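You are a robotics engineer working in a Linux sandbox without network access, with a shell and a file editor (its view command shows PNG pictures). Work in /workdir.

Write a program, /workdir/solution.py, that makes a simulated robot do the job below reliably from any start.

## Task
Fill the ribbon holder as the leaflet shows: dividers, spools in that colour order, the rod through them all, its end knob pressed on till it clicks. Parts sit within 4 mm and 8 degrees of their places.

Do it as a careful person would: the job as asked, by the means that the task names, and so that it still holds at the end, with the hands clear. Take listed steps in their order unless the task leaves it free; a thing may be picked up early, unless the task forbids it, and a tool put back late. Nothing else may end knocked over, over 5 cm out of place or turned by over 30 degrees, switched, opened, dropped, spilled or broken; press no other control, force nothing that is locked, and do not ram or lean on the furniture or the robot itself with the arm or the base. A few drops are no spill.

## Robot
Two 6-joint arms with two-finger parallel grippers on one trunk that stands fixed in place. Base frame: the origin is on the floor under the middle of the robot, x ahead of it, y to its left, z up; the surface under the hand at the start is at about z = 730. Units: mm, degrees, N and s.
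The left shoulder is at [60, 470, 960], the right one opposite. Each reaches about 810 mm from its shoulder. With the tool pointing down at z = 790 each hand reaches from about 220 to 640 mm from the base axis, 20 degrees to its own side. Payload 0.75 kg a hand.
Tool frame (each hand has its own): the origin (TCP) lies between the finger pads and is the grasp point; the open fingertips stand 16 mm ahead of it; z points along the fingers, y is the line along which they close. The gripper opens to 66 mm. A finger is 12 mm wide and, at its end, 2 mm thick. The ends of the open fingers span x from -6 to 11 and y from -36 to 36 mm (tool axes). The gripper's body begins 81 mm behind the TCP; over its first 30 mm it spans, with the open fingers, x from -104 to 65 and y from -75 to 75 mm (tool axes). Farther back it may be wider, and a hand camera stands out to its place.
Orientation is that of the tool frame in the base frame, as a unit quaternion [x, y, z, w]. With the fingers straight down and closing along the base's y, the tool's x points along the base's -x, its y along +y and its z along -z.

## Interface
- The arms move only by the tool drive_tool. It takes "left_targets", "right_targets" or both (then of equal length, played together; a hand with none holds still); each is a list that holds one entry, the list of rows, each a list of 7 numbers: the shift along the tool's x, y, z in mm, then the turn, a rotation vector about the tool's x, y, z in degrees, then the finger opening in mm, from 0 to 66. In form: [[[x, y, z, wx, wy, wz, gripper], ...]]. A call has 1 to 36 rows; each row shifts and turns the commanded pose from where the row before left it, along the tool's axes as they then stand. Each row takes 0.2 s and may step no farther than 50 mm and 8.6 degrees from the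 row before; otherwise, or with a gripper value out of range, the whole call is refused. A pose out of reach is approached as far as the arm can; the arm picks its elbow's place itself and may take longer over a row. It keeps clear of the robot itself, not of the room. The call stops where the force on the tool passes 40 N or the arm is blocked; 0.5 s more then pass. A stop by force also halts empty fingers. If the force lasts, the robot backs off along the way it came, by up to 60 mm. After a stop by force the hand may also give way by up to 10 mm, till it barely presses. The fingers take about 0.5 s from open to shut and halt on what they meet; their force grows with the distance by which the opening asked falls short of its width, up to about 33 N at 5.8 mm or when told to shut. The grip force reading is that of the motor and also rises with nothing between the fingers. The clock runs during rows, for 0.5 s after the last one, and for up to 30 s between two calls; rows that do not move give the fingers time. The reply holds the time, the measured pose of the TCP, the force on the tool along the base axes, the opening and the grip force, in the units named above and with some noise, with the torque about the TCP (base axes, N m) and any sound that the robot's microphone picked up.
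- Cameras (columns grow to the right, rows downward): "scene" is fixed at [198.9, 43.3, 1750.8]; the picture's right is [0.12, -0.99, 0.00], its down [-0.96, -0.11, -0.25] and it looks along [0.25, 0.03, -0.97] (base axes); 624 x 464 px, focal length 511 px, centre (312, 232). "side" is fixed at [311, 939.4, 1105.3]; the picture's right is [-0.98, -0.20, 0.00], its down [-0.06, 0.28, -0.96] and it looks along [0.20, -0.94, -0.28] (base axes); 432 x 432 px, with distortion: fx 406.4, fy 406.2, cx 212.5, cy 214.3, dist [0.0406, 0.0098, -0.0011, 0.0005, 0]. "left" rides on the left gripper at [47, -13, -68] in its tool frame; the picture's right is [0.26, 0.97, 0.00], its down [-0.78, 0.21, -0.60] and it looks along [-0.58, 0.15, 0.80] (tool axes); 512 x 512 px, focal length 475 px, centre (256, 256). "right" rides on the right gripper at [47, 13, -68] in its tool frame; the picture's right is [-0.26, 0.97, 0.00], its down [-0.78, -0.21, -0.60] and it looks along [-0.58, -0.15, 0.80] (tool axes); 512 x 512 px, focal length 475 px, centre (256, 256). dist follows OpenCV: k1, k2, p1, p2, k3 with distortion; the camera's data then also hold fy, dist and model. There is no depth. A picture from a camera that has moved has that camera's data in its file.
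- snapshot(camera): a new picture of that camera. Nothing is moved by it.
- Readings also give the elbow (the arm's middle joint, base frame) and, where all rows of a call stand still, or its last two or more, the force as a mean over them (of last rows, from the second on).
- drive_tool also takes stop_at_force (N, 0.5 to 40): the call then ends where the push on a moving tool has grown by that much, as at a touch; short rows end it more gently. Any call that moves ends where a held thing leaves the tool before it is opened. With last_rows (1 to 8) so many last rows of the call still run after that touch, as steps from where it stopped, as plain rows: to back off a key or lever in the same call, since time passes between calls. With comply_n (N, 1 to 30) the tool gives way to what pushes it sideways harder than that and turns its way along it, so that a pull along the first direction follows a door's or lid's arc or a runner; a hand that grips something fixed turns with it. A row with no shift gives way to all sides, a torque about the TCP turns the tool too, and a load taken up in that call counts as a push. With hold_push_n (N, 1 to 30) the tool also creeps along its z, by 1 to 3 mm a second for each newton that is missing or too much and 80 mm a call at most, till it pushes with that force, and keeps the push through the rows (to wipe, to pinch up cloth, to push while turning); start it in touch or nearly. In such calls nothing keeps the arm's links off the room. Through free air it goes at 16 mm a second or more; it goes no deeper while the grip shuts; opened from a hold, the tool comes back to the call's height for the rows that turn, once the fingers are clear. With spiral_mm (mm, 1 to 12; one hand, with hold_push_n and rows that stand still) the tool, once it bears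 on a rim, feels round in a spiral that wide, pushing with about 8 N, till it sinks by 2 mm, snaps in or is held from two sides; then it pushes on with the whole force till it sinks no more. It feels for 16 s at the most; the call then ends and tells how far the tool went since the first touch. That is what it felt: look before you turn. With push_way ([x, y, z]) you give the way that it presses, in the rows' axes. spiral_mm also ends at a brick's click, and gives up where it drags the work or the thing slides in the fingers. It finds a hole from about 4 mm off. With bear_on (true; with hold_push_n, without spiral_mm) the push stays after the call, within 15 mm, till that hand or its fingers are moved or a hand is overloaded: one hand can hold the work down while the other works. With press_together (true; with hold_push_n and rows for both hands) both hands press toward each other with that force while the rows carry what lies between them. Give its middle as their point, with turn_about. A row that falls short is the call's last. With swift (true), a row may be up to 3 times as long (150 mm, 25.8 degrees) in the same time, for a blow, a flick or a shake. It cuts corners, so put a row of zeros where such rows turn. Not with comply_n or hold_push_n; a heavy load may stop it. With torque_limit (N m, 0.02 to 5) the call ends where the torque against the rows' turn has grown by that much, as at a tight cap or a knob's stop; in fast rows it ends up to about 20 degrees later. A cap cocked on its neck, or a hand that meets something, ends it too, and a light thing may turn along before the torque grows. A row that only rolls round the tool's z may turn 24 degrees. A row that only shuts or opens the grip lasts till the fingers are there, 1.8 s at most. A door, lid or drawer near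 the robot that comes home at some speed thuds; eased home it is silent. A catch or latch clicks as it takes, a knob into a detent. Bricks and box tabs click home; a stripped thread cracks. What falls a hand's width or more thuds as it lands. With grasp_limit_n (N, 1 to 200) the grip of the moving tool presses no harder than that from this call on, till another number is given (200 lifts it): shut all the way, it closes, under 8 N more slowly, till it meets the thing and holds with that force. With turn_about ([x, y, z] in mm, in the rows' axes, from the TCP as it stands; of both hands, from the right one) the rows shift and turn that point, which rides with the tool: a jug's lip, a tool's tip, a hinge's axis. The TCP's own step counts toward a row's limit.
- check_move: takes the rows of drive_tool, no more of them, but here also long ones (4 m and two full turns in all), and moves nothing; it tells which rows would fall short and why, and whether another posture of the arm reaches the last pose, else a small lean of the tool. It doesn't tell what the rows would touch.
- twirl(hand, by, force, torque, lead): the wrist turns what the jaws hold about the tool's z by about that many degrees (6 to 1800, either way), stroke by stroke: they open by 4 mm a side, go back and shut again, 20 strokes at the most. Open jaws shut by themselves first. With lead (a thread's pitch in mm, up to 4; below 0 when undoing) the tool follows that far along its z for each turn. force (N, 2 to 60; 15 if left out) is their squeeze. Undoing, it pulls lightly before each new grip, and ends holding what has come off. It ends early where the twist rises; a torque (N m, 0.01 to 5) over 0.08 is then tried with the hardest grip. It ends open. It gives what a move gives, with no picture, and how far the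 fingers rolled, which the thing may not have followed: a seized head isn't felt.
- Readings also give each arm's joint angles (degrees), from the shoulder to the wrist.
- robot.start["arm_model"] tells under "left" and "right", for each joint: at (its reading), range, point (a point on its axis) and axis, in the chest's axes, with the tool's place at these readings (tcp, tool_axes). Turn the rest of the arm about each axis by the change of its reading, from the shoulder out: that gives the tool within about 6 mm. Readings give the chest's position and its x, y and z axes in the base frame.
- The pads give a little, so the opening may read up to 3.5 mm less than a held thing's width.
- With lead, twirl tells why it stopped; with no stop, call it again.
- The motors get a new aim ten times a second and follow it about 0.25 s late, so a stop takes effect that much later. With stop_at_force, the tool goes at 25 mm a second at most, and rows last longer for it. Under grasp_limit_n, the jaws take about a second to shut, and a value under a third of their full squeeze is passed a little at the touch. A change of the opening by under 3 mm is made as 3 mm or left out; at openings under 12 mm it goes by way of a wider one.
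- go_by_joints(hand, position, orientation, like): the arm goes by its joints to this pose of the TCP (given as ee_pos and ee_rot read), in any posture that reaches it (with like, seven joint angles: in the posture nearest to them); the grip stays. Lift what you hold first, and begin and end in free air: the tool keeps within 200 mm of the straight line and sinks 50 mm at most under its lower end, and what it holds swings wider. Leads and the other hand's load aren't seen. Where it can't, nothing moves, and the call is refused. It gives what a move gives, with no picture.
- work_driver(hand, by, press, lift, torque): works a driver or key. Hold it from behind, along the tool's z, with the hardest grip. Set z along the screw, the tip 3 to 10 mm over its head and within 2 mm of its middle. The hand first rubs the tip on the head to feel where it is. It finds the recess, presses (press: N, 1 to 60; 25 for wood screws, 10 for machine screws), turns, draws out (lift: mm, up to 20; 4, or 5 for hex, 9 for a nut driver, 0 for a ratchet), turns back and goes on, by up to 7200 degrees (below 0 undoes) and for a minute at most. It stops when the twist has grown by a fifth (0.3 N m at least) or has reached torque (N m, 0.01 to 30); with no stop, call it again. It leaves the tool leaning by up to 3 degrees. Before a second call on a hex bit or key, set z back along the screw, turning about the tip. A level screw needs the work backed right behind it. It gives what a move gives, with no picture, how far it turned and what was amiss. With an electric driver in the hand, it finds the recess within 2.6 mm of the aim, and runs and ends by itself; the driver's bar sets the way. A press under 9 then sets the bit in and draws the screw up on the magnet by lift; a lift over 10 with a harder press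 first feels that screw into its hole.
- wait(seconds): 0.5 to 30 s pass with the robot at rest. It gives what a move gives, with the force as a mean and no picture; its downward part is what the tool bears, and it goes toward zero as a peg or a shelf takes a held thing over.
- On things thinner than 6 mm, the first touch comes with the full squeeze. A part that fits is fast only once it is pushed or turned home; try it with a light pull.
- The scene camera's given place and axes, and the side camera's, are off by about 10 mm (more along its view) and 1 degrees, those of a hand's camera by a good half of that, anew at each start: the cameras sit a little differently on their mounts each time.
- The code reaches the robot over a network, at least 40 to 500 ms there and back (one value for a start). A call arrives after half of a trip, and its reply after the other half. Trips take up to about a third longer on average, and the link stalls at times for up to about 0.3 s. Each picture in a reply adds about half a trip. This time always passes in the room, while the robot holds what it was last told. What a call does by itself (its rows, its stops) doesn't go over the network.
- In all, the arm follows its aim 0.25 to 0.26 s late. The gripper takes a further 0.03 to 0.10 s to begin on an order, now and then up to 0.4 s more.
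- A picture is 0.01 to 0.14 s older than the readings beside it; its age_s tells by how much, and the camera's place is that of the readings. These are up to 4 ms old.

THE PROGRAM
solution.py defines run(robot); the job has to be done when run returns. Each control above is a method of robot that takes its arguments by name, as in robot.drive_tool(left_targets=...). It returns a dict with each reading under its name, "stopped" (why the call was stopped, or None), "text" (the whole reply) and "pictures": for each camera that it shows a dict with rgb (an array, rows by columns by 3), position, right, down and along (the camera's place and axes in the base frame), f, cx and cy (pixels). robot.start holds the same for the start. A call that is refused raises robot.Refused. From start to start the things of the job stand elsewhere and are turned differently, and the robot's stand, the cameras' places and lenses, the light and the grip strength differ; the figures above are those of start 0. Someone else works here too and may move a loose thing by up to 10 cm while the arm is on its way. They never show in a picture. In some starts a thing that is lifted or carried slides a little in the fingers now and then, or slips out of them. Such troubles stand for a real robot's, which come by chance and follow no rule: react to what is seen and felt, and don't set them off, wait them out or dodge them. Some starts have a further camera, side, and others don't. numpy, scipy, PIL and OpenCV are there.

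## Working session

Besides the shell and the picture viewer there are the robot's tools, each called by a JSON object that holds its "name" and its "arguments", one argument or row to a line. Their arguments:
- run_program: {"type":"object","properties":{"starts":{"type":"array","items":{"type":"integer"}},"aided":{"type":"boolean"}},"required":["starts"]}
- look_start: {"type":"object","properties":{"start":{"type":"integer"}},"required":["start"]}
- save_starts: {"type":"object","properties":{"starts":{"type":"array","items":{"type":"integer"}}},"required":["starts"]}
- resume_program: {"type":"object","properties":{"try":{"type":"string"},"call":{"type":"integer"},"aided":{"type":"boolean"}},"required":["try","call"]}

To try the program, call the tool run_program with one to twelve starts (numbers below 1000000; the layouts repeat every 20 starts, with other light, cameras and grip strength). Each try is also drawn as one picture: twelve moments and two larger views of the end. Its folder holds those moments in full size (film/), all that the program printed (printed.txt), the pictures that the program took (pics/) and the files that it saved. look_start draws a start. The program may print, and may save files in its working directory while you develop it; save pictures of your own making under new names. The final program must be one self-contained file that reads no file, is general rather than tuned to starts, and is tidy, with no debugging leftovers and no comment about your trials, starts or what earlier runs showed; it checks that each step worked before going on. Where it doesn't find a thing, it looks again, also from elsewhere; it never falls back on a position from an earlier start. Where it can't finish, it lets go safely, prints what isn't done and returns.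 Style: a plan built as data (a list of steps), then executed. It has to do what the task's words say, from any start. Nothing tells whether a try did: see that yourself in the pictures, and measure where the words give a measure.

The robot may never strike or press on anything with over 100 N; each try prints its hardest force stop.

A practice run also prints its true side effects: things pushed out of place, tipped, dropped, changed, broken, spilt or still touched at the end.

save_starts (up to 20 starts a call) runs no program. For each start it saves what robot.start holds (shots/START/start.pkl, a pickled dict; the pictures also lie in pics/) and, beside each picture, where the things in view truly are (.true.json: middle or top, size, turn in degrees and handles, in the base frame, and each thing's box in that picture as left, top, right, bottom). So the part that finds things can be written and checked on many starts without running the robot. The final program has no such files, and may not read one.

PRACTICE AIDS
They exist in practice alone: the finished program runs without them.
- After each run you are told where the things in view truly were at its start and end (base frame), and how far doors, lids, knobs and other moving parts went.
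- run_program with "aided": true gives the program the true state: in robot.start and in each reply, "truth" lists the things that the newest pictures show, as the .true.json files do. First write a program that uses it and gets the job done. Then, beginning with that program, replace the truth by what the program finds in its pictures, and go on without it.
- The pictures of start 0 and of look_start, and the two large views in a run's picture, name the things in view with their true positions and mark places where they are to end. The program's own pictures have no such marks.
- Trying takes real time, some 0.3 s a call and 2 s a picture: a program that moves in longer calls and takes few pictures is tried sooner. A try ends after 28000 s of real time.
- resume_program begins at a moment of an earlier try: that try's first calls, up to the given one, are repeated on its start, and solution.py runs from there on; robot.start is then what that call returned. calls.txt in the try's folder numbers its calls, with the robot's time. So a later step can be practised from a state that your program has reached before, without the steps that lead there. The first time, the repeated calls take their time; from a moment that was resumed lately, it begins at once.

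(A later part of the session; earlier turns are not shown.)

```bash
cd /workdir; cat src/4_bench.py
```

```text
# ------------------------------------------------------------------ the bench

BOARD_HEIGHT, BOARD_THICKNESS = 739, 9
WOOD = np.array([210, 175, 125.0])
# Hue, its leeway, and the ranges of saturation and brightness, once the board is balanced to WOOD.
COLOURS = {
    "red": (355, 11, 0.45, 1, 0.25, 1), "orange": (19, 6, 0.6, 1, 0.52, 1), "yellow": (46, 6, 0.58, 1, 0.45, 1),
    "green": (92, 20, 0.3, 1, 0.2, 1), "purple": (272, 25, 0.22, 1, 0.18, 1), "teal": (187, 18, 0.22, 1, 0.2, 1),
    "brown": (22, 10, 0.3, 0.75, 0.1, 0.45), "black": (0, 180, 0, 0.25, 0, 0.33),
}
# The poses in which each kind of part can rest on the board's origin, the usual one first.
RESTS = {
    DIVIDER: [np.eye(4), shift(0, 20, 2) @ turn(x=90)],
    SPOOL: [shift(z=SPOOL_RADIUS), shift(z=SPOOL_HALF) @ turn(x=90)],
    ROD: [shift(0, 73, 11) @ turn(x=2.8)],
    KNOB: [np.eye(4), shift(-9, 0, KNOB_RADIUS) @ turn(y=90), shift(z=KNOB_HEIGHT) @ turn(y=180)],
}
LEVEL_DOUBT, LEANING_DOUBT = np.r_[1.5, 1.5, 0, 0, 0, 2], np.r_[1.5, 1.5, 1.5, 2, 2, 2]


class Part(Thing):
    """A loose thing. Its pose is None while its place is not known."""

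    def __init__(self, name, shape, colour, doubt=LEVEL_DOUBT):
        super().__init__(name, shape, None, doubt)
        self.colour, self.last_pose = colour, None
        self.mark = np.array([0, 9.0, 0]) if shape is ROD else shape.middle  # the middle of what is coloured

    def lose(self):
        self.pose, self.last_pose, self.rides_on = None, self.pose, None


def find_mat(picture):
    """The pose, in the base frame, of the dark mat that frames the holder."""
    step, margin = 4, 35
    spots = np.stack(np.meshgrid(np.arange(0, 900, step), np.arange(-700, 700, step), BOARD_HEIGHT,
                                 indexing="ij"), -1)[:, :, 0]
    top = cv2.remap(cv2.GaussianBlur(np.log(picture.light[..., 0] + 400), (0, 0), 1),
                    np.float32(picture.project(spots)), None, cv2.INTER_LINEAR, borderMode=cv2.BORDER_REPLICATE)
    patch = spots[:2 * margin + 1, :2 * margin + 1] - spots[margin, margin]
    found = []
    for angle in range(-90, 90, 4):
        x, y, _ = np.moveaxis(abs(carry(turn(z=-angle), patch)), -1, 0)
        dark = (x < MAT_X) & (y < MAT_Y) & ((x > 40) | (y > HOLDER_END + 4))
        likeness = cv2.matchTemplate(top, np.float32(~dark), cv2.TM_CCOEFF_NORMED)
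        row, column = np.unravel_index(likeness.argmax(), likeness.shape)
        found.append((likeness[row, column], shift(*spots[row + margin, column + margin]) @ turn(z=angle)))
    return max(found, key=lambda entry: entry[0])[1]


def off_board(points):
    """How far points lie outside the board's outline."""
    return np.maximum(abs(points[..., 0] - np.mean(BOARD_X)) - np.ptp(BOARD_X) / 2, abs(points[..., 1]) - BOARD_Y[1])


def blobs(picture, colour, height, beyond=0):
    """Patches of a colour on the board or so far beyond it, the largest first, each as points at this height."""
    pixels = np.stack(np.meshgrid(*map(np.arange, picture.size)), -1)
    spots = picture.on_level(pixels, height)
    outside, clear = off_board(spots), picture.covered == 0
    board = picture.rgb[(outside < 0) & clear]
    if len(board) < 2000:
        return []
    wood = np.median(board[board[:, 0] >= np.percentile(board[:, 0], 30)], axis=0)
    hue, saturation, value = cv2.split(cv2.cvtColor(np.float32(picture.rgb * WOOD / wood / 255), cv2.COLOR_RGB2HSV))
    centre, leeway, pale, rich, dark, bright = COLOURS[colour]
    mask = (abs((hue - centre + 180) % 360 - 180) <= leeway) & (saturation >= pale) & (saturation <= rich)
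    mask &= (value >= dark) & (np.minimum(value, 1) <= bright) & clear & (outside < beyond)
    count, labels = cv2.connectedComponents(cv2.dilate(np.uint8(mask), np.ones((3, 3), np.uint8)))
    area = (norm(spots - picture.camera[:3, 3], axis=-1) / picture.focal[0]) ** 2 * mask
    sizes = np.bincount(labels.ravel(), area.ravel(), count)
    return [spots[(labels == k) & mask] for k in np.argsort(-sizes) if sizes[k] > 40]


def identify(part, picture, point, screens):
    """How a part lies near a point: the best of fits that start from its rests and from tilted poses."""
    patches = [patch.mean(0) for patch in blobs(picture, part.colour, point[2], 150)]
    pixel = picture.project(next((patch for patch in patches if norm(patch - point) < 40), point))
    floor = -BOARD_THICKNESS * (off_board(point) > 0)
    step = 15 if part.shape is ROD else 30
    rests = RESTS[part.shape]
    tilts = {ROD: (0,), KNOB: (), SPOOL: (35, 65), DIVIDER: (30, 60)}[part.shape]
    level = [(rest, floor, (4, 4, 0, 0, 0, step / 2)) for rest in rests]
    raised = [(turn(x=tilt) @ rest, 10, (5, 5, 7, 12, 12, step / 2))
              for tilt, rest in [*((0, rest) for rest in rests), *((tilt, rests[0]) for tilt in tilts)]]
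    guesses = [Thing(part.name, part.shape, part.last_pose, 3 * LEANING_DOUBT)] if part.last_pose is not None else []
    for (rest, height, doubt), angle in itertools.product(level + raised, range(0, 360, step)):
        pose = turn(z=angle) @ rest
        mark = carry(pose, part.mark)
        place = picture.on_level(pixel, mark[2] + height)
        guesses.append(Thing(part.name, part.shape, shift(*place - mark) @ pose, doubt, shift(*place)))
    camera = picture.camera

    def refit(guess):
        return Fit(picture, camera, [guess], screens=screens).things[0]

    def merit(thing):
        return thing.seen * (thing.support - 0.5) * (0.85 if thing.doubt[2] else 1)

    best = sorted(map(refit, guesses), key=merit)[-8:]
    return max((refit(thing.copy(doubt=LEANING_DOUBT if thing.doubt[2] else LEVEL_DOUBT)) for thing in best), key=merit)


class Bench:
    """Both arms, and what is known about the things on the board."""

    def __init__(self, robot):
        self.robot = robot
        self.left, self.right = self.arms = Arm(robot, "left"), Arm(robot, "right")
        self.board = Thing("board", BOARD, np.eye(4))
        self.holder = Thing("holder", HOLDER, shift(z=MAT_TOP), (1, 1, 0, 0, 0, 0.7))
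        self.dividers = [Part(f"divider {k + 1}", DIVIDER, "brown", (1, 0.7, 0, 0, 0, 1)) for k in range(4)]
        self.spools = {colour: Part(f"{colour} spool", SPOOL, colour)
                       for colour in ("red", "orange", "yellow", "green", "purple")}
        self.rod = Part("rod", ROD, "black", (0.7, 2, 0.3, 0.2, 0, 0.5))
        self.knob = Part("knob", KNOB, "teal")
        self.parts = [*self.dividers, *self.spools.values(), self.rod, self.knob]
        self.overhead = None
        self.slants = itertools.cycle((0, 50, -50))

    def loose(self):
        """The parts that are neither in the holder nor in a hand."""
        return [part for part in self.parts if not part.rides_on and all(arm.held is not part for arm in self.arms)]

    def lying(self):
        """The things whose place is known and that no hand holds."""
        held = [arm.held for arm in self.arms]
        return [self.board, self.holder] + [part for part in self.parts if part.pose is not None and part not in held]

    def park(self, arm):
        """Take a hand to its own side, out of the other's way and out of the scene camera's view."""
        rest = arm.base @ shift(270, 500 if arm is self.left else -500, BOARD_HEIGHT + 240) @ DOWN
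        if norm(rest[:3, 3] - arm.tool[:3, 3]) > 50:
            arm.travel(rest, ease=False)
            arm.settle()
        if not arm.held:
            arm.opening = 66

    def make_way(self, arm):
        self.park(self.right if arm is self.left else self.left)

    # With the scene camera.

    def scene_picture(self):
        for arm in self.arms:
            self.park(arm)
        picture = Picture(self.robot.snapshot(camera="scene")["pictures"]["scene"])
        if self.overhead is not None:
            picture.camera = self.overhead
        return picture

    def find_board(self):
        picture = self.scene_picture()
        mat = find_mat(picture)
        things = [self.board, self.holder.copy(doubt=(4, 4, 0, 0, 0, 4))]
        fit = max((Fit(picture, inv(mat @ turn(z=angle)) @ picture.given, things,
                       np.diag([5, 5, 15, 1, 1, 2.5]), np.zeros(3)) for angle in (0, 180)), key=lambda f: f.matches)
        if fit.support < 0.6:
            raise Trouble("the work board was not found")
        picture.camera = self.overhead = fit.camera
        self.holder.pose = fit.things[1].pose
        pixels = picture.project([(0, 0, 0), (0, 300, 0), (0, -300, 0)])
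        picture.camera = picture.given
        middle, left, right = picture.on_level(pixels, BOARD_HEIGHT)
        for arm in self.arms:
            arm.base = inv(shift(*middle) @ turn(z=np.degrees(np.arctan2(*(left - right)[:2] * [-1, 1]))))
        picture.camera = self.overhead
        for divider, y in zip(self.dividers, RACK_SLOTS):
            divider.pose = shift(RACK_X, y)
        self.rod.pose = shift(STAND_X, STAND_Y + 75, STAND_HEIGHT)
        for part, height in [*((spool, 40) for spool in self.spools.values()), (self.knob, 14)]:
            for patch in blobs(picture, part.colour, height)[:1]:
                part.pose = shift(*patch.mean(0)[:2]) @ RESTS[part.shape][0]
        fit = Fit(picture, self.overhead, [thing.copy(doubt=thing.doubt * [3, 3, 0, 0, 0, 1]) for thing in self.lying()])
        for thing, fitted in zip(self.lying(), fit.things):
            thing.pose = fitted.pose

    def find_holder(self, picture):
        """Follow the holder, and what is in it, if it has been moved."""
        things = [self.holder] + [part for part in self.lying() if part.rides_on]
        screens = [thing for thing in self.lying() if thing not in things]

        def fit_from(x, y, doubt):
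            guesses = [thing.copy(shift(x, y) @ thing.pose, doubt if thing is self.holder else np.zeros(6))
                       for thing in things]
            return Fit(picture, self.overhead, guesses, screens=screens)

        fit = fit_from(0, 0, (3, 3, 0, 0, 0, 2))
        if fit.things[0].support < 0.75:
            fit = max([fit] + [fit_from(x, y, (18, 18, 0, 0, 0, 12)) for x, y in
                               itertools.product(range(-90, 91, 45), repeat=2)], key=lambda f: f.things[0].support)
        say('find_holder', P(fit.things[0].pose), fit.things[0].support)  #dev
        if fit.things[0].support < 0.55:
            raise Trouble("the holder was not found")
        if norm(twist(fit.things[0].pose, self.holder.pose)) > 3:
            for thing, fitted in zip(things, fit.things):
                thing.pose = fitted.pose

    def survey(self):
        """Look from above whether the holder and the loose parts are where they were, and search for the rest."""
        picture = self.scene_picture()
        self.find_holder(picture)
        for part in self.loose():
            if part.pose is not None:
                mark = carry(part.pose, part.mark)
                if not any(norm(patch - mark, axis=1).min() < 20 for patch in blobs(picture, part.colour, mark[2], 150)):
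                    part.lose()
        for part in self.loose():
            if part.pose is None:
                self.locate(part, picture)

    def cover_parts(self, picture):
        for part in self.lying()[2:]:
            picture.cover(carry(part.pose, part.shape.corners))

    def sightings(self, part, scene):
        """Where a part may be: at patches of its colour, where it was last, or at patches that the hands then see."""
        def patches(picture):
            self.cover_parts(picture)
            return [patch.mean(0) for patch in blobs(picture, part.colour, 15)[:2] + blobs(picture, part.colour, 15, 150)[:3]]

        yield from patches(scene)
        if part.last_pose is not None:
            yield np.r_[carry(part.last_pose, part.mark)[:2], 15]
        for y, x in itertools.product((-260, -90, 90, 260), (-140, 40)):
            point = np.array([x, y, 0.0])
            picture = self.view(self.nearest(point), point, 280)
            yield from patches(picture)[:2] if picture else ()

    def locate(self, part, scene):
        """Look with a hand camera at each place where a part may be, till it is made out."""
        tried = []
        for point in self.sightings(part, scene):
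            if any(norm(point - earlier) < 25 for earlier in tried):
                continue
            tried.append(point)
            for _ in range(2):
                picture = self.view(self.nearest(point), point, 230 if part.shape is ROD else 160, next(self.slants))
                if picture is None:
                    continue
                self.cover_parts(picture)
                found = identify(part, picture, point, self.lying())
                say('LOCATE', part.name, point, P(found.pose), found.seen, '%.2f' % found.support, found.doubt[2])  #dev
                if found.seen > 25 and found.support > 0.7:
                    part.pose, part.doubt = found.pose, found.doubt
                    return

    # With the hand cameras.

    def vantage(self, arm, point, distance, slant=0):
        """A pose within reach from which the hand camera looks at a point, or None."""
        bearing = np.degrees(np.arctan2(*(point - arm.shoulder)[1::-1]))
        for extra, lean in itertools.product((0, 40, 80, 130), (0, 10, 20, -20)):
            pose = turn(z=bearing * 0.6 + slant) @ turn(y=-lean) @ DOWN
            camera = pose @ arm.mount
            pose = shift(*(point - camera[:3, 3] - (distance + extra) * camera[:3, 2])) @ pose
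            if pose[2, 3] > HOLDER_TOP + 25 and arm.comfort(pose) > USABLE_ELBOW:
                return pose
        return None

    def nearest(self, point):
        """The hand that is best placed to look at a point."""
        return min(self.arms, key=lambda arm: norm(point - arm.shoulder) + 300 * bool(arm.held))

    def view(self, arm, point, distance, slant=0):
        """Go and look at a point; returns the picture, or None if the hand cannot get there."""
        pose = self.vantage(arm, point, distance, slant)
        if pose is None:
            return None
        self.make_way(arm)
        arm.travel(pose)
        return self.look(arm)

    def look(self, arm, focus=None, doubt=None):
        """Take a picture with a hand camera and bring the arm and all things in view up to date."""
        picture = arm.picture()
        picture.cover_fingers(arm.mount, arm.gap)
        if arm.held:
            self.look_at_held(arm, picture)
            picture.cover(carry(arm.hold, arm.held.shape.corners))
        things = self.lying()
        guesses = [thing.copy(doubt=doubt if thing is focus else None) for thing in things]
        fit = arm.fit(picture, guesses)
        holder = fit.things[1]
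        if fit.support < 0.6 or holder.seen > 30 and holder.support < 0.7:
            guesses[1].doubt = 4 * guesses[1].doubt
            wider = arm.fit(picture, guesses, 2.5 if fit.support < 0.6 else 1)
            fit = wider if wider.support > fit.support + 0.03 else fit
        trusted = fit.support > 0.55 and fit.matches > 25
        if trusted:
            arm.learn(fit)
        self.adopt(things, fit, trusted)
        picture.camera = arm.tool @ arm.mount
        return picture

    def adopt(self, things, fit, trusted):
        """Take over the fitted poses of the things that were seen well."""
        holder = self.holder.pose
        for thing, fitted in zip(things, fit.things):
            thing.seen, thing.support = fitted.seen, fitted.support * trusted
            if thing.seen > 15 and thing.support > 0.5:
                thing.pose = fitted.pose
            elif thing.rides_on:
                thing.pose = self.holder.pose @ inv(holder) @ thing.pose

    def look_at_held(self, arm, picture):
        """Find the held part between the fingertips, where it can rock and slide a little or, in a slip, a lot."""
        part = arm.held
        steady, slipped = (
            Fit(picture, arm.mount, [Thing(part.name, part.shape, arm.grasped, play, shift(z=13))]).things[0]
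            for play in ((0.6, 0.3, 0.6, 2, 1.5, 0.7), (4, 0.4, 4, 3, 8, 1.5)))
        if slipped.support > max(steady.support + 0.12, 0.6) and slipped.seen > 0.6 * steady.seen:
            steady, arm.grasped = slipped, slipped.pose
        part.seen, part.support = steady.seen, steady.support
        if steady.support > 0.6:
            arm.hold = steady.pose

    def confirm(self, arm, thing, doubt=None):
        """Look, and make sure that this thing is where it is thought to be."""
        self.look(arm, thing, doubt)
        if thing.seen < 15 or thing.support < 0.5:
            if thing is not self.holder:
                thing.lose()
            raise Trouble(f"the {thing.name} is not where it was expected")
```

```bash
cd /workdir; cat src/5_handling.py
```

```text
# ------------------------------------------------------------------ handling

class Grip:
    """A pose of the tool in a part's frame, and the part's width between the fingers."""

    def __init__(self, tool, width):
        self.tool, self.width = tool, width


def pinch(point, width, lean, beyond):
    """The grip that closes along a pose's y axis, leans from its z axis and ends so far beyond its origin."""
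    return Grip(point @ turn(y=-lean) @ DOWN @ shift(z=beyond - FINGER_END), width)


def skim(lean):
    """How far beyond a flat divider's middle the fingers may end, at this lean from the vertical."""
    return (1.7 - 5.05 * np.sin(np.radians(abs(lean)))) / np.cos(np.radians(lean))


LEANS = (10, 15, 20, 25, 30, 35)
TIPPING = (50, -45, 45, 55, -40, -50, 60, 70, -70, 80, -80, 90)
# The grips with which parts are fitted, then those that serve only to move them or stand them up; the best first.
FITTING = {
    DIVIDER: [pinch(shift(-13, 0, 21), 4, lean, 0) for lean in LEANS],
    SPOOL: [pinch(shift(z=SPOOL_RADIUS - 9), 18, lean, 0) for lean in LEANS],
    ROD: [pinch(shift(y=11) @ turn(z=-90), 22, lean, 8) for lean in (25, 30, 35)],
    KNOB: [pinch(shift(z=10.5), 22, -35, 6.5)],
}
MOVING = {
    DIVIDER: [*FITTING[DIVIDER], *(pinch(shift(z=26), 4, lean, 0) for lean in (0, -15, -30, 45)),
              *(pinch(shift(z=20.4) @ turn(x=90), 41, lean, skim(lean)) for lean in (0, 15, -15)),
              *(pinch(shift(z=17) @ turn(z=90), 62, lean, skim(90 - abs(lean))) for lean in TIPPING)],
    SPOOL: [*FITTING[SPOOL], *(pinch(turn(z=90), 53, lean, 5) for lean in (*TIPPING, 20, 0))],
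    ROD: [*FITTING[ROD], *(pinch(shift(y=y) @ turn(z=spin), 9, 0, 5) for y in (-50, -90, -15) for spin in (90, -90))],
    KNOB: [pinch(shift(z=9.5), 22, lean, 5.5) for lean in (*LEANS, 0, *range(-10, -181, -10), *range(40, 180, 10))],
}
# The turns that leave a part looking the same.
LIKENESSES = {
    DIVIDER: [turn(z=flip) for flip in (0, 180)],
    SPOOL: [turn(y=spin) @ turn(z=flip) for spin in range(0, 360, 15) for flip in (0, 180)],
    ROD: [turn(y=spin) for spin in range(0, 360, 20)],
    KNOB: [turn(z=spin) for spin in range(0, 360, 20)],
}

Hold = namedtuple("Hold", "arm grip pose opening ease merit")
NO_HOLD = Hold(None, None, None, 0, 0, -np.inf)


def retreat(tool):
    """The steepest way up that stays between the fingers."""
    return unit((0, 0, 1) - tool[2, 1] * tool[:3, 1])


def leg(one, other, arms, grips, elbow):
    """The best pair of holds, with one hand and grip, at two places; None if there is none."""
    for grip in grips:
        pairs = [(one(arm, grip), other(arm, grip)) for arm in arms
                 if one(arm, grip).ease > elbow and other(arm, grip).ease > elbow]
        if pairs:
            return max(pairs, key=lambda pair: pair[0].merit + pair[1].merit)
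    return None


class Handler(Bench):
    """Takes parts from where they lie to where they are needed."""

    def free(self, points, margins, but):
        """Whether these points keep clear of what stands on the board."""
        return not any(thing.shape.meets(carry(inv(thing.pose), points), margins)
                       for thing in self.lying() if thing is not but)

    def room(self, part, tool, width):
        """The opening with which the hand fits round a part, at this pose and on its way there; 0 if none."""
        if tool[2, 2] > -0.45 or abs(tool[2, 1]) > 0.8:
            return 0
        for play, margin in ((28, 2), (12, 1.5), (6, 0.5)):
            opening = min(width + play, 66)
            hand = hand_points(opening)
            points, margins = carry(tool, hand), 0.07 * (FINGER_END - hand[:, 2])
            above = points[:, 2] + BOARD_THICKNESS * (off_board(points) > margins) > margins - 0.5
            if above.all() and all(self.free(points + back * retreat(tool), margin + margins, part) for back in (0, 20)):
                return opening
        return 0

    def place(self, part, pose):
        """A function that gives the best hold, for a hand and a grip, on a part that lies at this pose."""
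        @functools.cache
        def best_hold(arm, grip):
            holds = [NO_HOLD]
            for likeness in LIKENESSES[part.shape]:
                tool = pose @ likeness @ grip.tool
                opening = self.room(part, tool, grip.width)
                ease = min(arm.comfort(tool), 70 if opening >= grip.width + 12 else EASY_ELBOW) if opening else 0
                if ease > USABLE_ELBOW:
                    merit = ease + opening - 0.2 * norm(twist(tool, DOWN)[3:]) + 40 * -tool[2, 2] - 40 * abs(tool[2, 1])
                    holds.append(Hold(arm, grip, pose @ likeness, opening, ease, merit))
            return max(holds, key=lambda hold: hold.merit)
        return best_hold

    def spots(self, part):
        """Free places on the board where a part can rest, those that lie best for both hands first."""
        middle = carry(self.left.base, (300, 0, 0))[1]
        corners = part.shape.corners
        bulk = np.array(list(itertools.product(*(np.linspace(low, high, int((high - low) / 12) + 2)
                                                 for low, high in zip(corners.min(0), corners.max(0))))))
        choices = itertools.product((-178, -110, -40, 95), range(-300, 301, 25), range(-180, 180, 30),
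                                    range(len(RESTS[part.shape])))
        for x, y, angle, rest in sorted(choices, key=lambda c: c[0] + abs(c[1] - middle) + 1.5 * abs(c[2]) + 150 * c[3]):
            pose = shift(x, y) @ turn(z=angle) @ RESTS[part.shape][rest]
            points = carry(pose, bulk)
            beside_mat = (abs(points[:, :2]) > (MAT_X + 3, MAT_Y + 3)).any(1)
            if beside_mat.all() and off_board(points).max() < -5 and self.free(points, np.full(len(bulk), 12), part):
                yield self.place(part, pose)

    def route(self, part, goal, arms):
        """The first leg of a part's way to its goal: the hold to take, and that at a spot if the leg falls short."""
        @functools.cache
        def end(arm, grip):
            ease = min(arm.comfort(goal @ grip.tool), 70)
            return Hold(arm, grip, goal, 0, ease, ease)

        def last_leg(place, elbow):
            return leg(end, place, arms, FITTING[part.shape], elbow)

        def relay(one, other, elbow=USABLE_ELBOW):
            return leg(one, other, self.arms, MOVING[part.shape], elbow)

        start = self.place(part, part.pose)
        direct = last_leg(start, EASY_ELBOW) or last_leg(start, USABLE_ELBOW)
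        if direct:
            return direct[1], None
        spots = list(itertools.islice(self.spots(part), 200))
        for first, last, count in ((EASY_ELBOW, EASY_ELBOW, 20), (EASY_ELBOW, USABLE_ELBOW, 20),
                                   (USABLE_ELBOW, USABLE_ELBOW, len(spots))):
            for spot in spots[:count]:
                if relay(start, spot, first) and last_leg(spot, last):
                    return relay(start, spot, first)
        lasts = list(itertools.islice((spot for spot in spots if last_leg(spot, USABLE_ELBOW)), 12))
        for elbow, spot in itertools.product((EASY_ELBOW, USABLE_ELBOW), spots):
            if relay(start, spot, elbow) and any(relay(spot, last, elbow) for last in lasts):
                return relay(start, spot, elbow)
        raise Trouble(f"the {part.name} lies so that no hand can bring it to its place")

    def fetch(self, part, goal, arms):
        """Get a part into one of these hands, ready to be fitted, handing it over by way of the board if need be."""
        if part.pose is None:
            raise Trouble(f"the {part.name} was not found")
        for _ in range(5):
            hold, spot = self.route(part, goal, arms)
            say('route', part.name, hold.arm.side, 'width', hold.grip.width, 'open', hold.opening, 'ease %.0f' % hold.ease, 'tool', twist(hold.pose @ hold.grip.tool, DOWN), 'grip', twist(hold.grip.tool, DOWN), 'spot', None if spot is None else (P(spot.pose), round(spot.ease)))  #dev
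            self.pick(part, hold)
            if spot is None:
                return hold.arm
            self.set_down(spot)
        raise Trouble(f"the {part.name} did not get within reach")

    def pick(self, part, hold):
        arm = hold.arm
        self.make_way(arm)
        self.grasp(part, hold, 40 * retreat(hold.pose @ hold.grip.tool))
        part.rides_on = None
        arm.move((shift(*20 * retreat(arm.tool)) @ arm.tool, 7), (shift(*60 * retreat(arm.tool)) @ arm.tool, FAST), ease=False)

    def grasp(self, part, hold, approach):
        """Close a hand on a part, coming from this offset and looking on the way."""
        arm, grip, part.pose = hold.arm, hold.grip, hold.pose
        arm.opening = hold.opening
        arm.travel(shift(*approach) @ part.pose @ grip.tool)
        self.confirm(arm, part, 2 * part.doubt)
        for share in (0.3, 0) if hold.opening < grip.width + 20 else (0,):
            for _ in range(4):
                target = shift(*share * approach) @ part.pose @ grip.tool
                arm.move((target, 12 if hold.opening >= grip.width + 20 else 4), free=False)
                self.confirm(arm, part)
                miss = twist(inv(shift(*share * approach) @ part.pose @ grip.tool) @ arm.tool, np.eye(4))
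                say('  miss', miss)  #dev
                if (abs(miss[:3]) < (2, 1.2, 2)).all():
                    break
        if norm(miss[:3]) > 5:
            part.lose()
            raise Trouble(f"the fingers did not get round the {part.name}")
        tool = arm.tool  #dev
        arm.grip(0)
        say('  gap', arm.gap, arm.reply[arm.side + '_grip_force'], twist(inv(tool) @ arm.tool, np.eye(4)))  #dev
        if not arm.pinches(grip.width):
            part.lose()
            arm.grip(hold.opening)
            raise Trouble(f"the {part.name} was not gripped")
        slide = twist(inv(arm.tool) @ part.pose @ grip.tool, np.eye(4)) * [1, 0, 1, 0, 1, 0]
        arm.held, arm.width = part, grip.width
        arm.hold = arm.grasped = nudge(np.eye(4), slide) @ inv(grip.tool)

    def lower(self, arm, pose, depth):
        """Let the held part down to so far below a pose, in steps that cannot press hard; returns the height left."""
        height = (arm.tool @ arm.hold - pose)[2, 3]
        while height > -depth + 1:
            target = max(height - 4.5, -depth) if height < 8 else 2
            arm.move((shift(z=target) @ pose @ inv(arm.hold), 4), free=False)
            before, height = height, (arm.tool @ arm.hold - pose)[2, 3]
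            say('  lower %.1f' % target, twist(arm.tool @ arm.hold, pose), arm.force)  #dev
            if before - height < 0.5 * (before - target):
                break
        return height

    def release(self, arm, opening):
        part, arm.held = arm.held, None
        part.pose = arm.tool @ arm.hold
        arm.grip(opening)
        away = unit(retreat(arm.tool) - arm.tool[:3, 2])
        arm.move((shift(*22 * away) @ arm.tool, 7), (shift(*40 * away) @ arm.tool, FAST), ease=False)

    def set_down(self, spot):
        arm, part = spot.arm, spot.arm.held
        arm.travel(shift(z=10) @ spot.pose @ inv(arm.hold))
        self.look(arm)
        self.lower(arm, spot.pose, 6)
        self.release(arm, spot.opening)
        part.pose, part.doubt = nudge(spot.pose, twist(part.pose, spot.pose) * [1, 1, 0, 0, 0, 1]), LEVEL_DOUBT
        before = part.pose  #dev
        self.confirm(arm, part, 2 * part.doubt)
        say('  stands', twist(part.pose, before))  #dev

    def empty_hands(self):
        """Set down what the hands hold, on any spots that they reach."""
        for arm in (arm for arm in self.arms if arm.held):
            grip = Grip(inv(arm.hold), arm.width)
            spot = next((spot(arm, grip) for spot in self.spots(arm.held) if spot(arm, grip).ease), None)
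            if spot is None:
                raise Trouble(f"there is no room to put the {arm.held.name} down")
            self.make_way(arm)
            self.set_down(spot)
```

```bash
cd /workdir; cat src/6_job.py
```

```text
# ------------------------------------------------------------------ the job

HEAD_SEAT = shift(0, HOLDER_END, HOLE_HEIGHT)
POKE = turn(y=35) @ DOWN @ shift(x=5, z=-FINGER_END)  # the tool with the corner of its fingertips on a face that looks along z


def spiral(radius, count):
    """Aims that spread evenly from the middle of a disc outwards."""
    return ((r * np.cos(a), r * np.sin(a)) for r, a in zip(np.linspace(0, radius, count), np.arange(count) * 2.4 + 1.57))


class Job(Handler):
    """The steps of the job. Seats are poses in the holder's frame."""

    def get_ready(self):
        for arm in self.arms:
            arm.calibrate(Picture(self.robot.start["pictures"][arm.side]))
            arm.settle()
        self.find_board()
        for arm, point in ((self.left, (-30, 0, 0)), (self.right, (-50, -200, 0))):
            self.view(arm, np.array(point, float), 280)

    def recover(self):
        """After trouble, find out anew where everything is, and empty the hands."""
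        if self.overhead is not None:
            self.survey()
        self.empty_hands()

    def offset(self, arm, seat):
        """How the held part lies from a seat."""
        return twist(inv(self.holder.pose @ seat) @ arm.tool @ arm.hold, np.eye(4))

    def watch(self, arm):
        """Look, and make sure that the holder, as far as it shows, is where it is thought to be."""
        self.look(arm)
        if self.holder.seen > 30 and self.holder.support < 0.5:
            raise Trouble("the holder is not where it was expected")

    def sits(self, part, seat):
        """Whether a divider or a spool, as last seen, is in its seat."""
        if part.pose is None:
            return False
        off = inv(self.holder.pose @ seat) @ part.pose
        square = abs(off[1, 1]) > 0.99 and (part.shape is SPOOL or off[2, 2] > 0.99)
        return square and norm(off[:3, 3]) < (7 if part.shape is SPOOL else 3.5)

    def check_seated(self, arm, part, seat):
        part.pose, part.rides_on = self.holder.pose @ seat, self.holder.name
        part.doubt = np.r_[0.5, 0.3, 0.3, 0.3, 0.3, 0.3] if part.shape is DIVIDER else np.r_[1.5, 1.5, 0.3, 0.3, 0, 1.5]
        arm.opening = 66
        view = self.vantage(arm, part.pose[:3, 3] + (0, 0, 10), 150)
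        if view is not None:
            arm.move((view, FAST))
        self.confirm(arm, part, (0.7, 0.4, 2, 0.5, 2, 0.5) if part.shape is DIVIDER else (2, 2, 2, 0.5, 0, 2))
        say('SEATED', part.name, P(inv(self.holder.pose @ seat) @ part.pose), 'holder', P(self.holder.pose))  #dev
        if not self.sits(part, seat):
            part.rides_on = None
            raise Trouble(f"the {part.name} does not sit in its place")

    def slot_divider(self, number):
        divider = self.dividers[number]
        seat, mouth = shift(0, GROOVES[number], HOLDER_FLOOR), shift(0, GROOVES[number], HOLDER_SIDE)
        if self.sits(divider, seat):
            divider.rides_on = self.holder.name
            return
        arm = self.fetch(divider, self.holder.pose @ seat, self.arms)

        def over(x, y, z):
            return self.holder.pose @ mouth @ shift(x, y, z) @ inv(arm.hold)

        arm.travel(over(0, 0, 9))
        trim = np.zeros(2)
        for aim in ((0, 0), (0, 0), (-1, 0), (1, 0), (-0.5, 0.6), (-0.5, -0.6), (-1.8, 0), (1.8, 0)):
            self.watch(arm)
            say('  over', self.offset(arm, mouth), 'hold', twist(arm.hold, arm.grasped))  #dev
            arm.move((over(*aim - trim, 4), 6), (over(*aim - trim, -3.5), 3), free=False)
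            landed = self.offset(arm, mouth)
            say('  PECK', aim, landed, arm.force)  #dev
            if landed[2] < -1 and self.lower(arm, self.holder.pose @ mouth @ shift(*landed[:2], -6), 1) < 1.5:
                break
            trim += 0.4 * (landed[:2] - aim)
            arm.move((shift(z=7 - self.offset(arm, mouth)[2]) @ arm.tool, 5))
        else:
            raise Trouble(f"the {divider.name} did not enter its grooves")
        self.lower(arm, self.holder.pose @ seat @ shift(*self.offset(arm, seat)[:2]), 1)
        self.release(arm, 16)
        self.check_seated(arm, divider, seat)

    def lay_spool(self, colour, bay):
        spool, seat = self.spools[colour], shift(0, BAYS[bay], HOLDER_FLOOR + SPOOL_RADIUS)
        if self.sits(spool, seat):
            spool.rides_on = self.holder.name
            return
        arm = self.fetch(spool, self.holder.pose @ seat, self.arms)

        def over(height):
            return self.holder.pose @ seat @ shift(z=height) @ inv(arm.hold)

        def sinks_to(height):
            self.watch(arm)
            say('  over', self.offset(arm, seat), 'hold', twist(arm.hold, arm.grasped))  #dev
            arm.move((over(height + 12), 5), (over(height), 5), free=False)
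            return self.offset(arm, seat)[2] < height + 4

        arm.travel(over(54))
        for _ in range(3):
            if sinks_to(36) and sinks_to(8):
                break
            arm.move((shift(z=54 - self.offset(arm, seat)[2]) @ arm.tool, 8))
        else:
            raise Trouble(f"the {spool.name} did not enter its bay")
        self.watch(arm)
        tips = carry(seat @ inv(arm.hold), [finger_corner(0, 1, 0, near, 0) for near in (0, 1)])
        rim = HOLDER_TOP if bay in (0, len(BAYS) - 1) else HOLDER_FLOOR + DIVIDER_HEIGHT
        self.lower(arm, self.holder.pose @ seat @ shift(z=max(rim + 1 - tips[:, 2].min(), 0)), 0)
        self.release(arm, arm.width + 5)
        self.check_seated(arm, spool, seat)

    def take_head(self):
        """Take the rod by its head with the left hand, where it sticks in the holder."""
        pose = self.rod.pose
        upright = max((pose @ likeness for likeness in LIKENESSES[ROD]), key=lambda pose: pose[2, 2])
        grip = max(FITTING[ROD], key=lambda grip: min(self.left.comfort(upright @ grip.tool), EASY_ELBOW))
        self.grasp(self.rod, Hold(self.left, grip, upright, 50, 0, 0), upright[:3, :3] @ (0, 20, 25))

    def rod_along(self, out, aim=(0, 0)):
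        """The left tool's pose with the rod so far from home, and its tip off the axis by the aim."""
        inside = ROD_TIP - out
        sway = (shift(aim[0], 0, aim[1]) if inside < 30 else
                turn(x=-np.degrees(aim[1] / inside), z=np.degrees(aim[0] / inside)))
        return self.holder.pose @ HEAD_SEAT @ sway @ shift(y=out) @ inv(self.left.hold)

    def thread_rod(self):
        arm, rod = self.left, self.rod
        if rod.pose is not None and self.in_holder(carry(rod.pose, (0, 25 - ROD_TIP, 0)), carry(rod.pose, (0, -ROD_TIP, 0))):
            self.make_way(arm)
            self.take_head()
        else:
            self.fetch(rod, self.holder.pose @ HEAD_SEAT, [arm])
            arm.travel(shift(z=15) @ self.rod_along(ROD_TIP + 20))
            self.watch(arm)
            arm.move((self.rod_along(ROD_TIP + 8), 6))
        try:
            self.feed_rod()
        except Trouble:
            if arm.held:
                arm.move((self.rod_along(self.offset(arm, HEAD_SEAT)[1] + 5), 4), (self.rod_along(ROD_TIP + 20), 8), free=False)
            raise
        self.release(arm, arm.width + 14)
        rod.pose, rod.doubt = self.holder.pose @ HEAD_SEAT, np.r_[0.5, 1.5, 0.5, 0.3, 0, 0.3]
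        self.confirm(arm, rod, 2 * rod.doubt)
        say('SEATED rod', P(inv(self.holder.pose @ HEAD_SEAT) @ rod.pose))  #dev
        if norm((inv(self.holder.pose @ HEAD_SEAT) @ rod.pose)[:3, 3]) > 5:
            raise Trouble("the rod is not home")
        rod.rides_on = self.holder.name

    def in_holder(self, *points):
        """Whether any of these points lies in the bore that runs through the holder and the spools."""
        x, y, z = carry(inv(self.holder.pose @ HEAD_SEAT), points).T
        return ((np.hypot(x, z) < 9) & (y < 2) & (y > -ROD_TIP)).any()

    def feed_rod(self):
        """Push the held rod home in short steps; where it catches, feel round for the next hole."""
        arm, aims = self.left, spiral(4, 24)
        self.watch(arm)
        aim, out, stood = next(aims), self.offset(arm, HEAD_SEAT)[1], self.holder.pose
        while out > 1:
            before, target = out, max(out - 9, -1)
            arm.move((self.rod_along(target, aim), 4), free=False)
            self.watch(arm)
            out = self.offset(arm, HEAD_SEAT)[1]
            say('  FEED %.1f' % target, np.array(aim), self.offset(arm, HEAD_SEAT), 'tip', carry(inv(self.holder.pose @ HEAD_SEAT) @ arm.tool @ arm.hold, [(0, -ROD_TIP, 0)])[0], arm.force, 'holder', P(self.holder.pose)[[0, 1, 5]], 'hold', twist(arm.hold, arm.grasped))  #dev
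            if before - out < 0.5 * (before - target):
                if out < 3.5:
                    return
                aim = next(aims, None)
                if aim is None or norm((self.holder.pose - stood)[:3, 3]) > 12:
                    raise Trouble("the rod does not go through")
                arm.move((self.rod_along(out + 4, aim), 4), free=False)
                out = self.offset(arm, HEAD_SEAT)[1]

    def end_seat(self, arm):
        """The frame on a hand's end of the holder: z points out along the rod, x is spun to suit the arm."""
        side = 1 if arm is self.left else -1
        seats = [shift(0, side * HOLDER_END, HOLE_HEIGHT) @ turn(x=-90 * side) @ turn(z=-side * (90 + spin))
                 for spin in (0, 10, 20, 30)]
        return max(seats, key=lambda seat: min(arm.comfort(self.holder.pose @ seat @ shift(z=15) @ POKE), 70))

    def creep(self, arm, seat, tool, aim, outs):
        """Bring a tool pose along a seat's axis through these distances, correcting its sideways miss at each."""
        trim = np.zeros(2)
        for number, out in enumerate(outs):
            if number % 2 == 0:
                self.watch(arm)
            arm.move((self.holder.pose @ seat @ shift(*aim - trim, out) @ tool(), 3), free=False)
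            reached = (inv(self.holder.pose @ seat) @ arm.tool @ inv(tool()))[:3, 3]
            say('  creep %.1f' % out, np.array(aim), reached, 'trim', trim, arm.force)  #dev
            trim += 0.7 * (reached[:2] - aim)
        return reached[2]

    def touch_end(self, arm, part, gap):
        """Set the fingertips, a little apart, astride the middle of the rod's head or the knob, once that is within this gap."""
        seat = self.end_seat(arm)
        arm.opening = 66
        approach = self.holder.pose @ seat @ shift(z=KNOB_HEIGHT + 25) @ POKE
        if norm(twist(approach, arm.tool)[:3]) > 45:
            arm.travel(shift(z=20) @ approach)
            self.watch(arm)
        arm.move((approach, 8))
        self.confirm(arm, part, (0.7, 3, 0.7, 1, 0, 1))
        out = (inv(self.holder.pose @ seat) @ part.pose)[2, 3]
        say('  end', part.name, (inv(self.holder.pose @ seat) @ part.pose)[:3, 3])  #dev
        arm.grip(12)
        self.creep(arm, seat, lambda: POKE, (0, 0), KNOB_HEIGHT + np.r_[out + 13, out + 10, out + 7, out + 4, min(out, gap) + 0.5])

    def knob_gap(self):
        """How far the knob, as last seen, is from home on the rod; infinite if it is not on the rod."""
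        if self.knob.pose is None:
            return np.inf
        off = inv(self.holder.pose @ self.end_seat(self.right)) @ self.knob.pose
        return off[2, 3] if norm(off[:2, 3]) < 4 and off[2, 2] > 0.95 and abs(off[2, 3]) < 12 else np.inf

    def fit_knob(self):
        try:
            if self.knob_gap() == np.inf:
                self.start_knob()
            else:
                self.touch_end(self.left, self.rod, 0.5)
            checkpoint(self, 'started')  #dev
            self.knob.rides_on = self.holder.name
            self.touch_end(self.right, self.knob, KNOB_LIP)
            clicked = self.press()
        finally:
            for arm in self.arms:
                self.back_off(arm)
        self.right.grip(66)
        self.confirm(self.right, self.knob, (1, 2, 1, 1, 0, 1))
        say('SEATED knob', self.knob_gap(), self.knob.seen, self.knob.support, 'holder', P(self.holder.pose))  #dev
        if self.knob_gap() > (3.5 if clicked else 1.5):
            raise Trouble("the knob did not click home")

    def back_off(self, arm):
        """Draw a hand that is at its end of the holder back along the rod."""
        seat = self.holder.pose @ self.end_seat(arm)
        if norm(arm.tool[:3, 3] - seat[:3, 3]) < 50:
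            arm.move((shift(*25 * seat[:3, 2]) @ arm.tool, 5), free=False)

    def start_knob(self):
        """Slip the knob over the rod's tip, while the left hand keeps the rod home."""
        left, right, seat = self.left, self.right, self.end_seat(self.right)

        def along(out):
            return self.holder.pose @ seat @ shift(z=out) @ inv(right.hold)

        self.fetch(self.knob, self.holder.pose @ seat, [right])
        right.travel(shift(z=25) @ along(50))
        self.watch(right)
        right.move((along(30), 8))
        self.touch_end(left, self.rod, 0.5)
        checkpoint(self, 'both')  #dev
        backing = left.tool
        for aim in spiral(3, 10):
            out = self.creep(right, seat, lambda: inv(right.hold), aim, (26, 23, 20, 17, 14.5, KNOB_LIP + 1))
            left.take(right.reply)
            out += twist(backing, left.tool)[:3] @ self.holder.pose[:3, 1] * -1
            say('  KNOB', np.array(aim), 'out %.1f' % out, twist(left.tool, backing))  #dev
            if out < 9:
                break
            right.move((along(29), 4), free=False)
            left.move((backing, 2), free=False)
        else:
            raise Trouble("the knob does not go onto the rod")
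        self.knob.pose, right.held = right.tool @ right.hold, None
        right.grip(right.width + 14)

    def press(self):
        """Press the hands toward each other along the rod, ever harder; tells whether the knob clicked."""
        axis = self.holder.pose[:3, 1]
        anchors = [arm.tool for arm in self.arms]
        trims = np.zeros((2, 6))  # against sideways drift, for each newton
        for force in (6, 10, 14, 19, 24, 28, 32, 36, 40, 44):
            aims = [nudge(anchor, -force * trim) for anchor, trim in zip(anchors, trims)]
            heard = self.push(aims, force * axis)
            drifts = np.array([twist(arm.tool, anchor) for arm, anchor in zip(self.arms, anchors)])
            say('  PRESS', force, heard, *drifts, 'closed %.1f' % ((drifts[1] - drifts[0])[:3] @ axis), self.left.force, self.right.force)  #dev
            if force in (6, 19): [self.robot.snapshot(camera=c) for c in ('left', 'right')]  #dev
            drifts[:, :3] -= np.outer(drifts[:, :3] @ axis, axis)
            clicked = "snap" in heard or "click" in heard
            if clicked or norm(drifts[:, :3], axis=1).max() > 7:
                break
            if force < 8:
                anchors = [arm.tool for arm in self.arms]
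            elif force < 20:
                trims += 0.8 * drifts / force
            else:
                self.push(anchors, 3 * axis)
        self.push(anchors, axis)
        say('  eased', *[twist(arm.tool, anchor) for arm, anchor in zip(self.arms, anchors)])  #dev
        return clicked

    def push(self, poses, force):
        """Let the right hand press with this force and the left against it; returns what was heard."""
        commands = [np.linspace(arm.command, arm.pressing(pose, way * force), 5)[1:]
                    for arm, pose, way in zip(self.arms, poses, (-1, 1))]
        rows = [arm.rows(commands) for arm, commands in zip(self.arms, commands)]
        for own, other in (rows, rows[::-1]):
            own += [[0] * 6 + own[-1][6:]] * (len(other) - len(own))
        reply = self.robot.drive_tool(left_targets=rows[:1], right_targets=rows[1:])
        for arm in self.arms:
            arm.take(reply)
            if reply["stopped"]:
                arm.settle()
        return str(reply.get("heard", ""))

    def stand_clear(self):
        self.empty_hands()
        for arm in self.arms:
            self.park(arm)


Step = namedtuple("Step", "text action arguments")
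COLOUR_ORDER = ("red", "orange", "yellow", "green", "purple")  # from left to right, as on the leaflet
PLAN = [
    Step("find the board and the parts", Job.get_ready, ()),
    *(Step(f"slot divider {number + 1} into its grooves", Job.slot_divider, (number,)) for number in range(len(GROOVES))),
    *(Step(f"lay the {colour} spool in its bay", Job.lay_spool, (colour, bay)) for bay, colour in enumerate(COLOUR_ORDER)),
    Step("push the rod through from the left", Job.thread_rod, ()),
    Step("press the knob on till it clicks", Job.fit_knob, ()),
    Step("take the hands clear", Job.stand_clear, ()),
]
ATTEMPTS = 6


def carry_out(job, step):
    """Try a step, taking stock anew after each failure; tells whether it worked."""
    for attempt in range(ATTEMPTS):
        try:
            if attempt:
                job.recover()
            step.action(job, *step.arguments)
            checkpoint(job, step.action.__name__ + ''.join(map(str, step.arguments[:1])))  #dev
            return True
        except (Trouble, job.robot.Refused) as trouble:
            print(f"Trying to {step.text}: {trouble}.")
            say('TROUBLE', step.text, trouble)  #dev
    return False


def run(robot):
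    job = Job(robot)
    for number, step in enumerate(PLAN):
        if not carry_out(job, step):
            carry_out(job, PLAN[-1])
            print("Not done: " + "; ".join(step.text for step in PLAN[number:-1]) + ".")
            return
    print("The ribbon holder is filled.")
```

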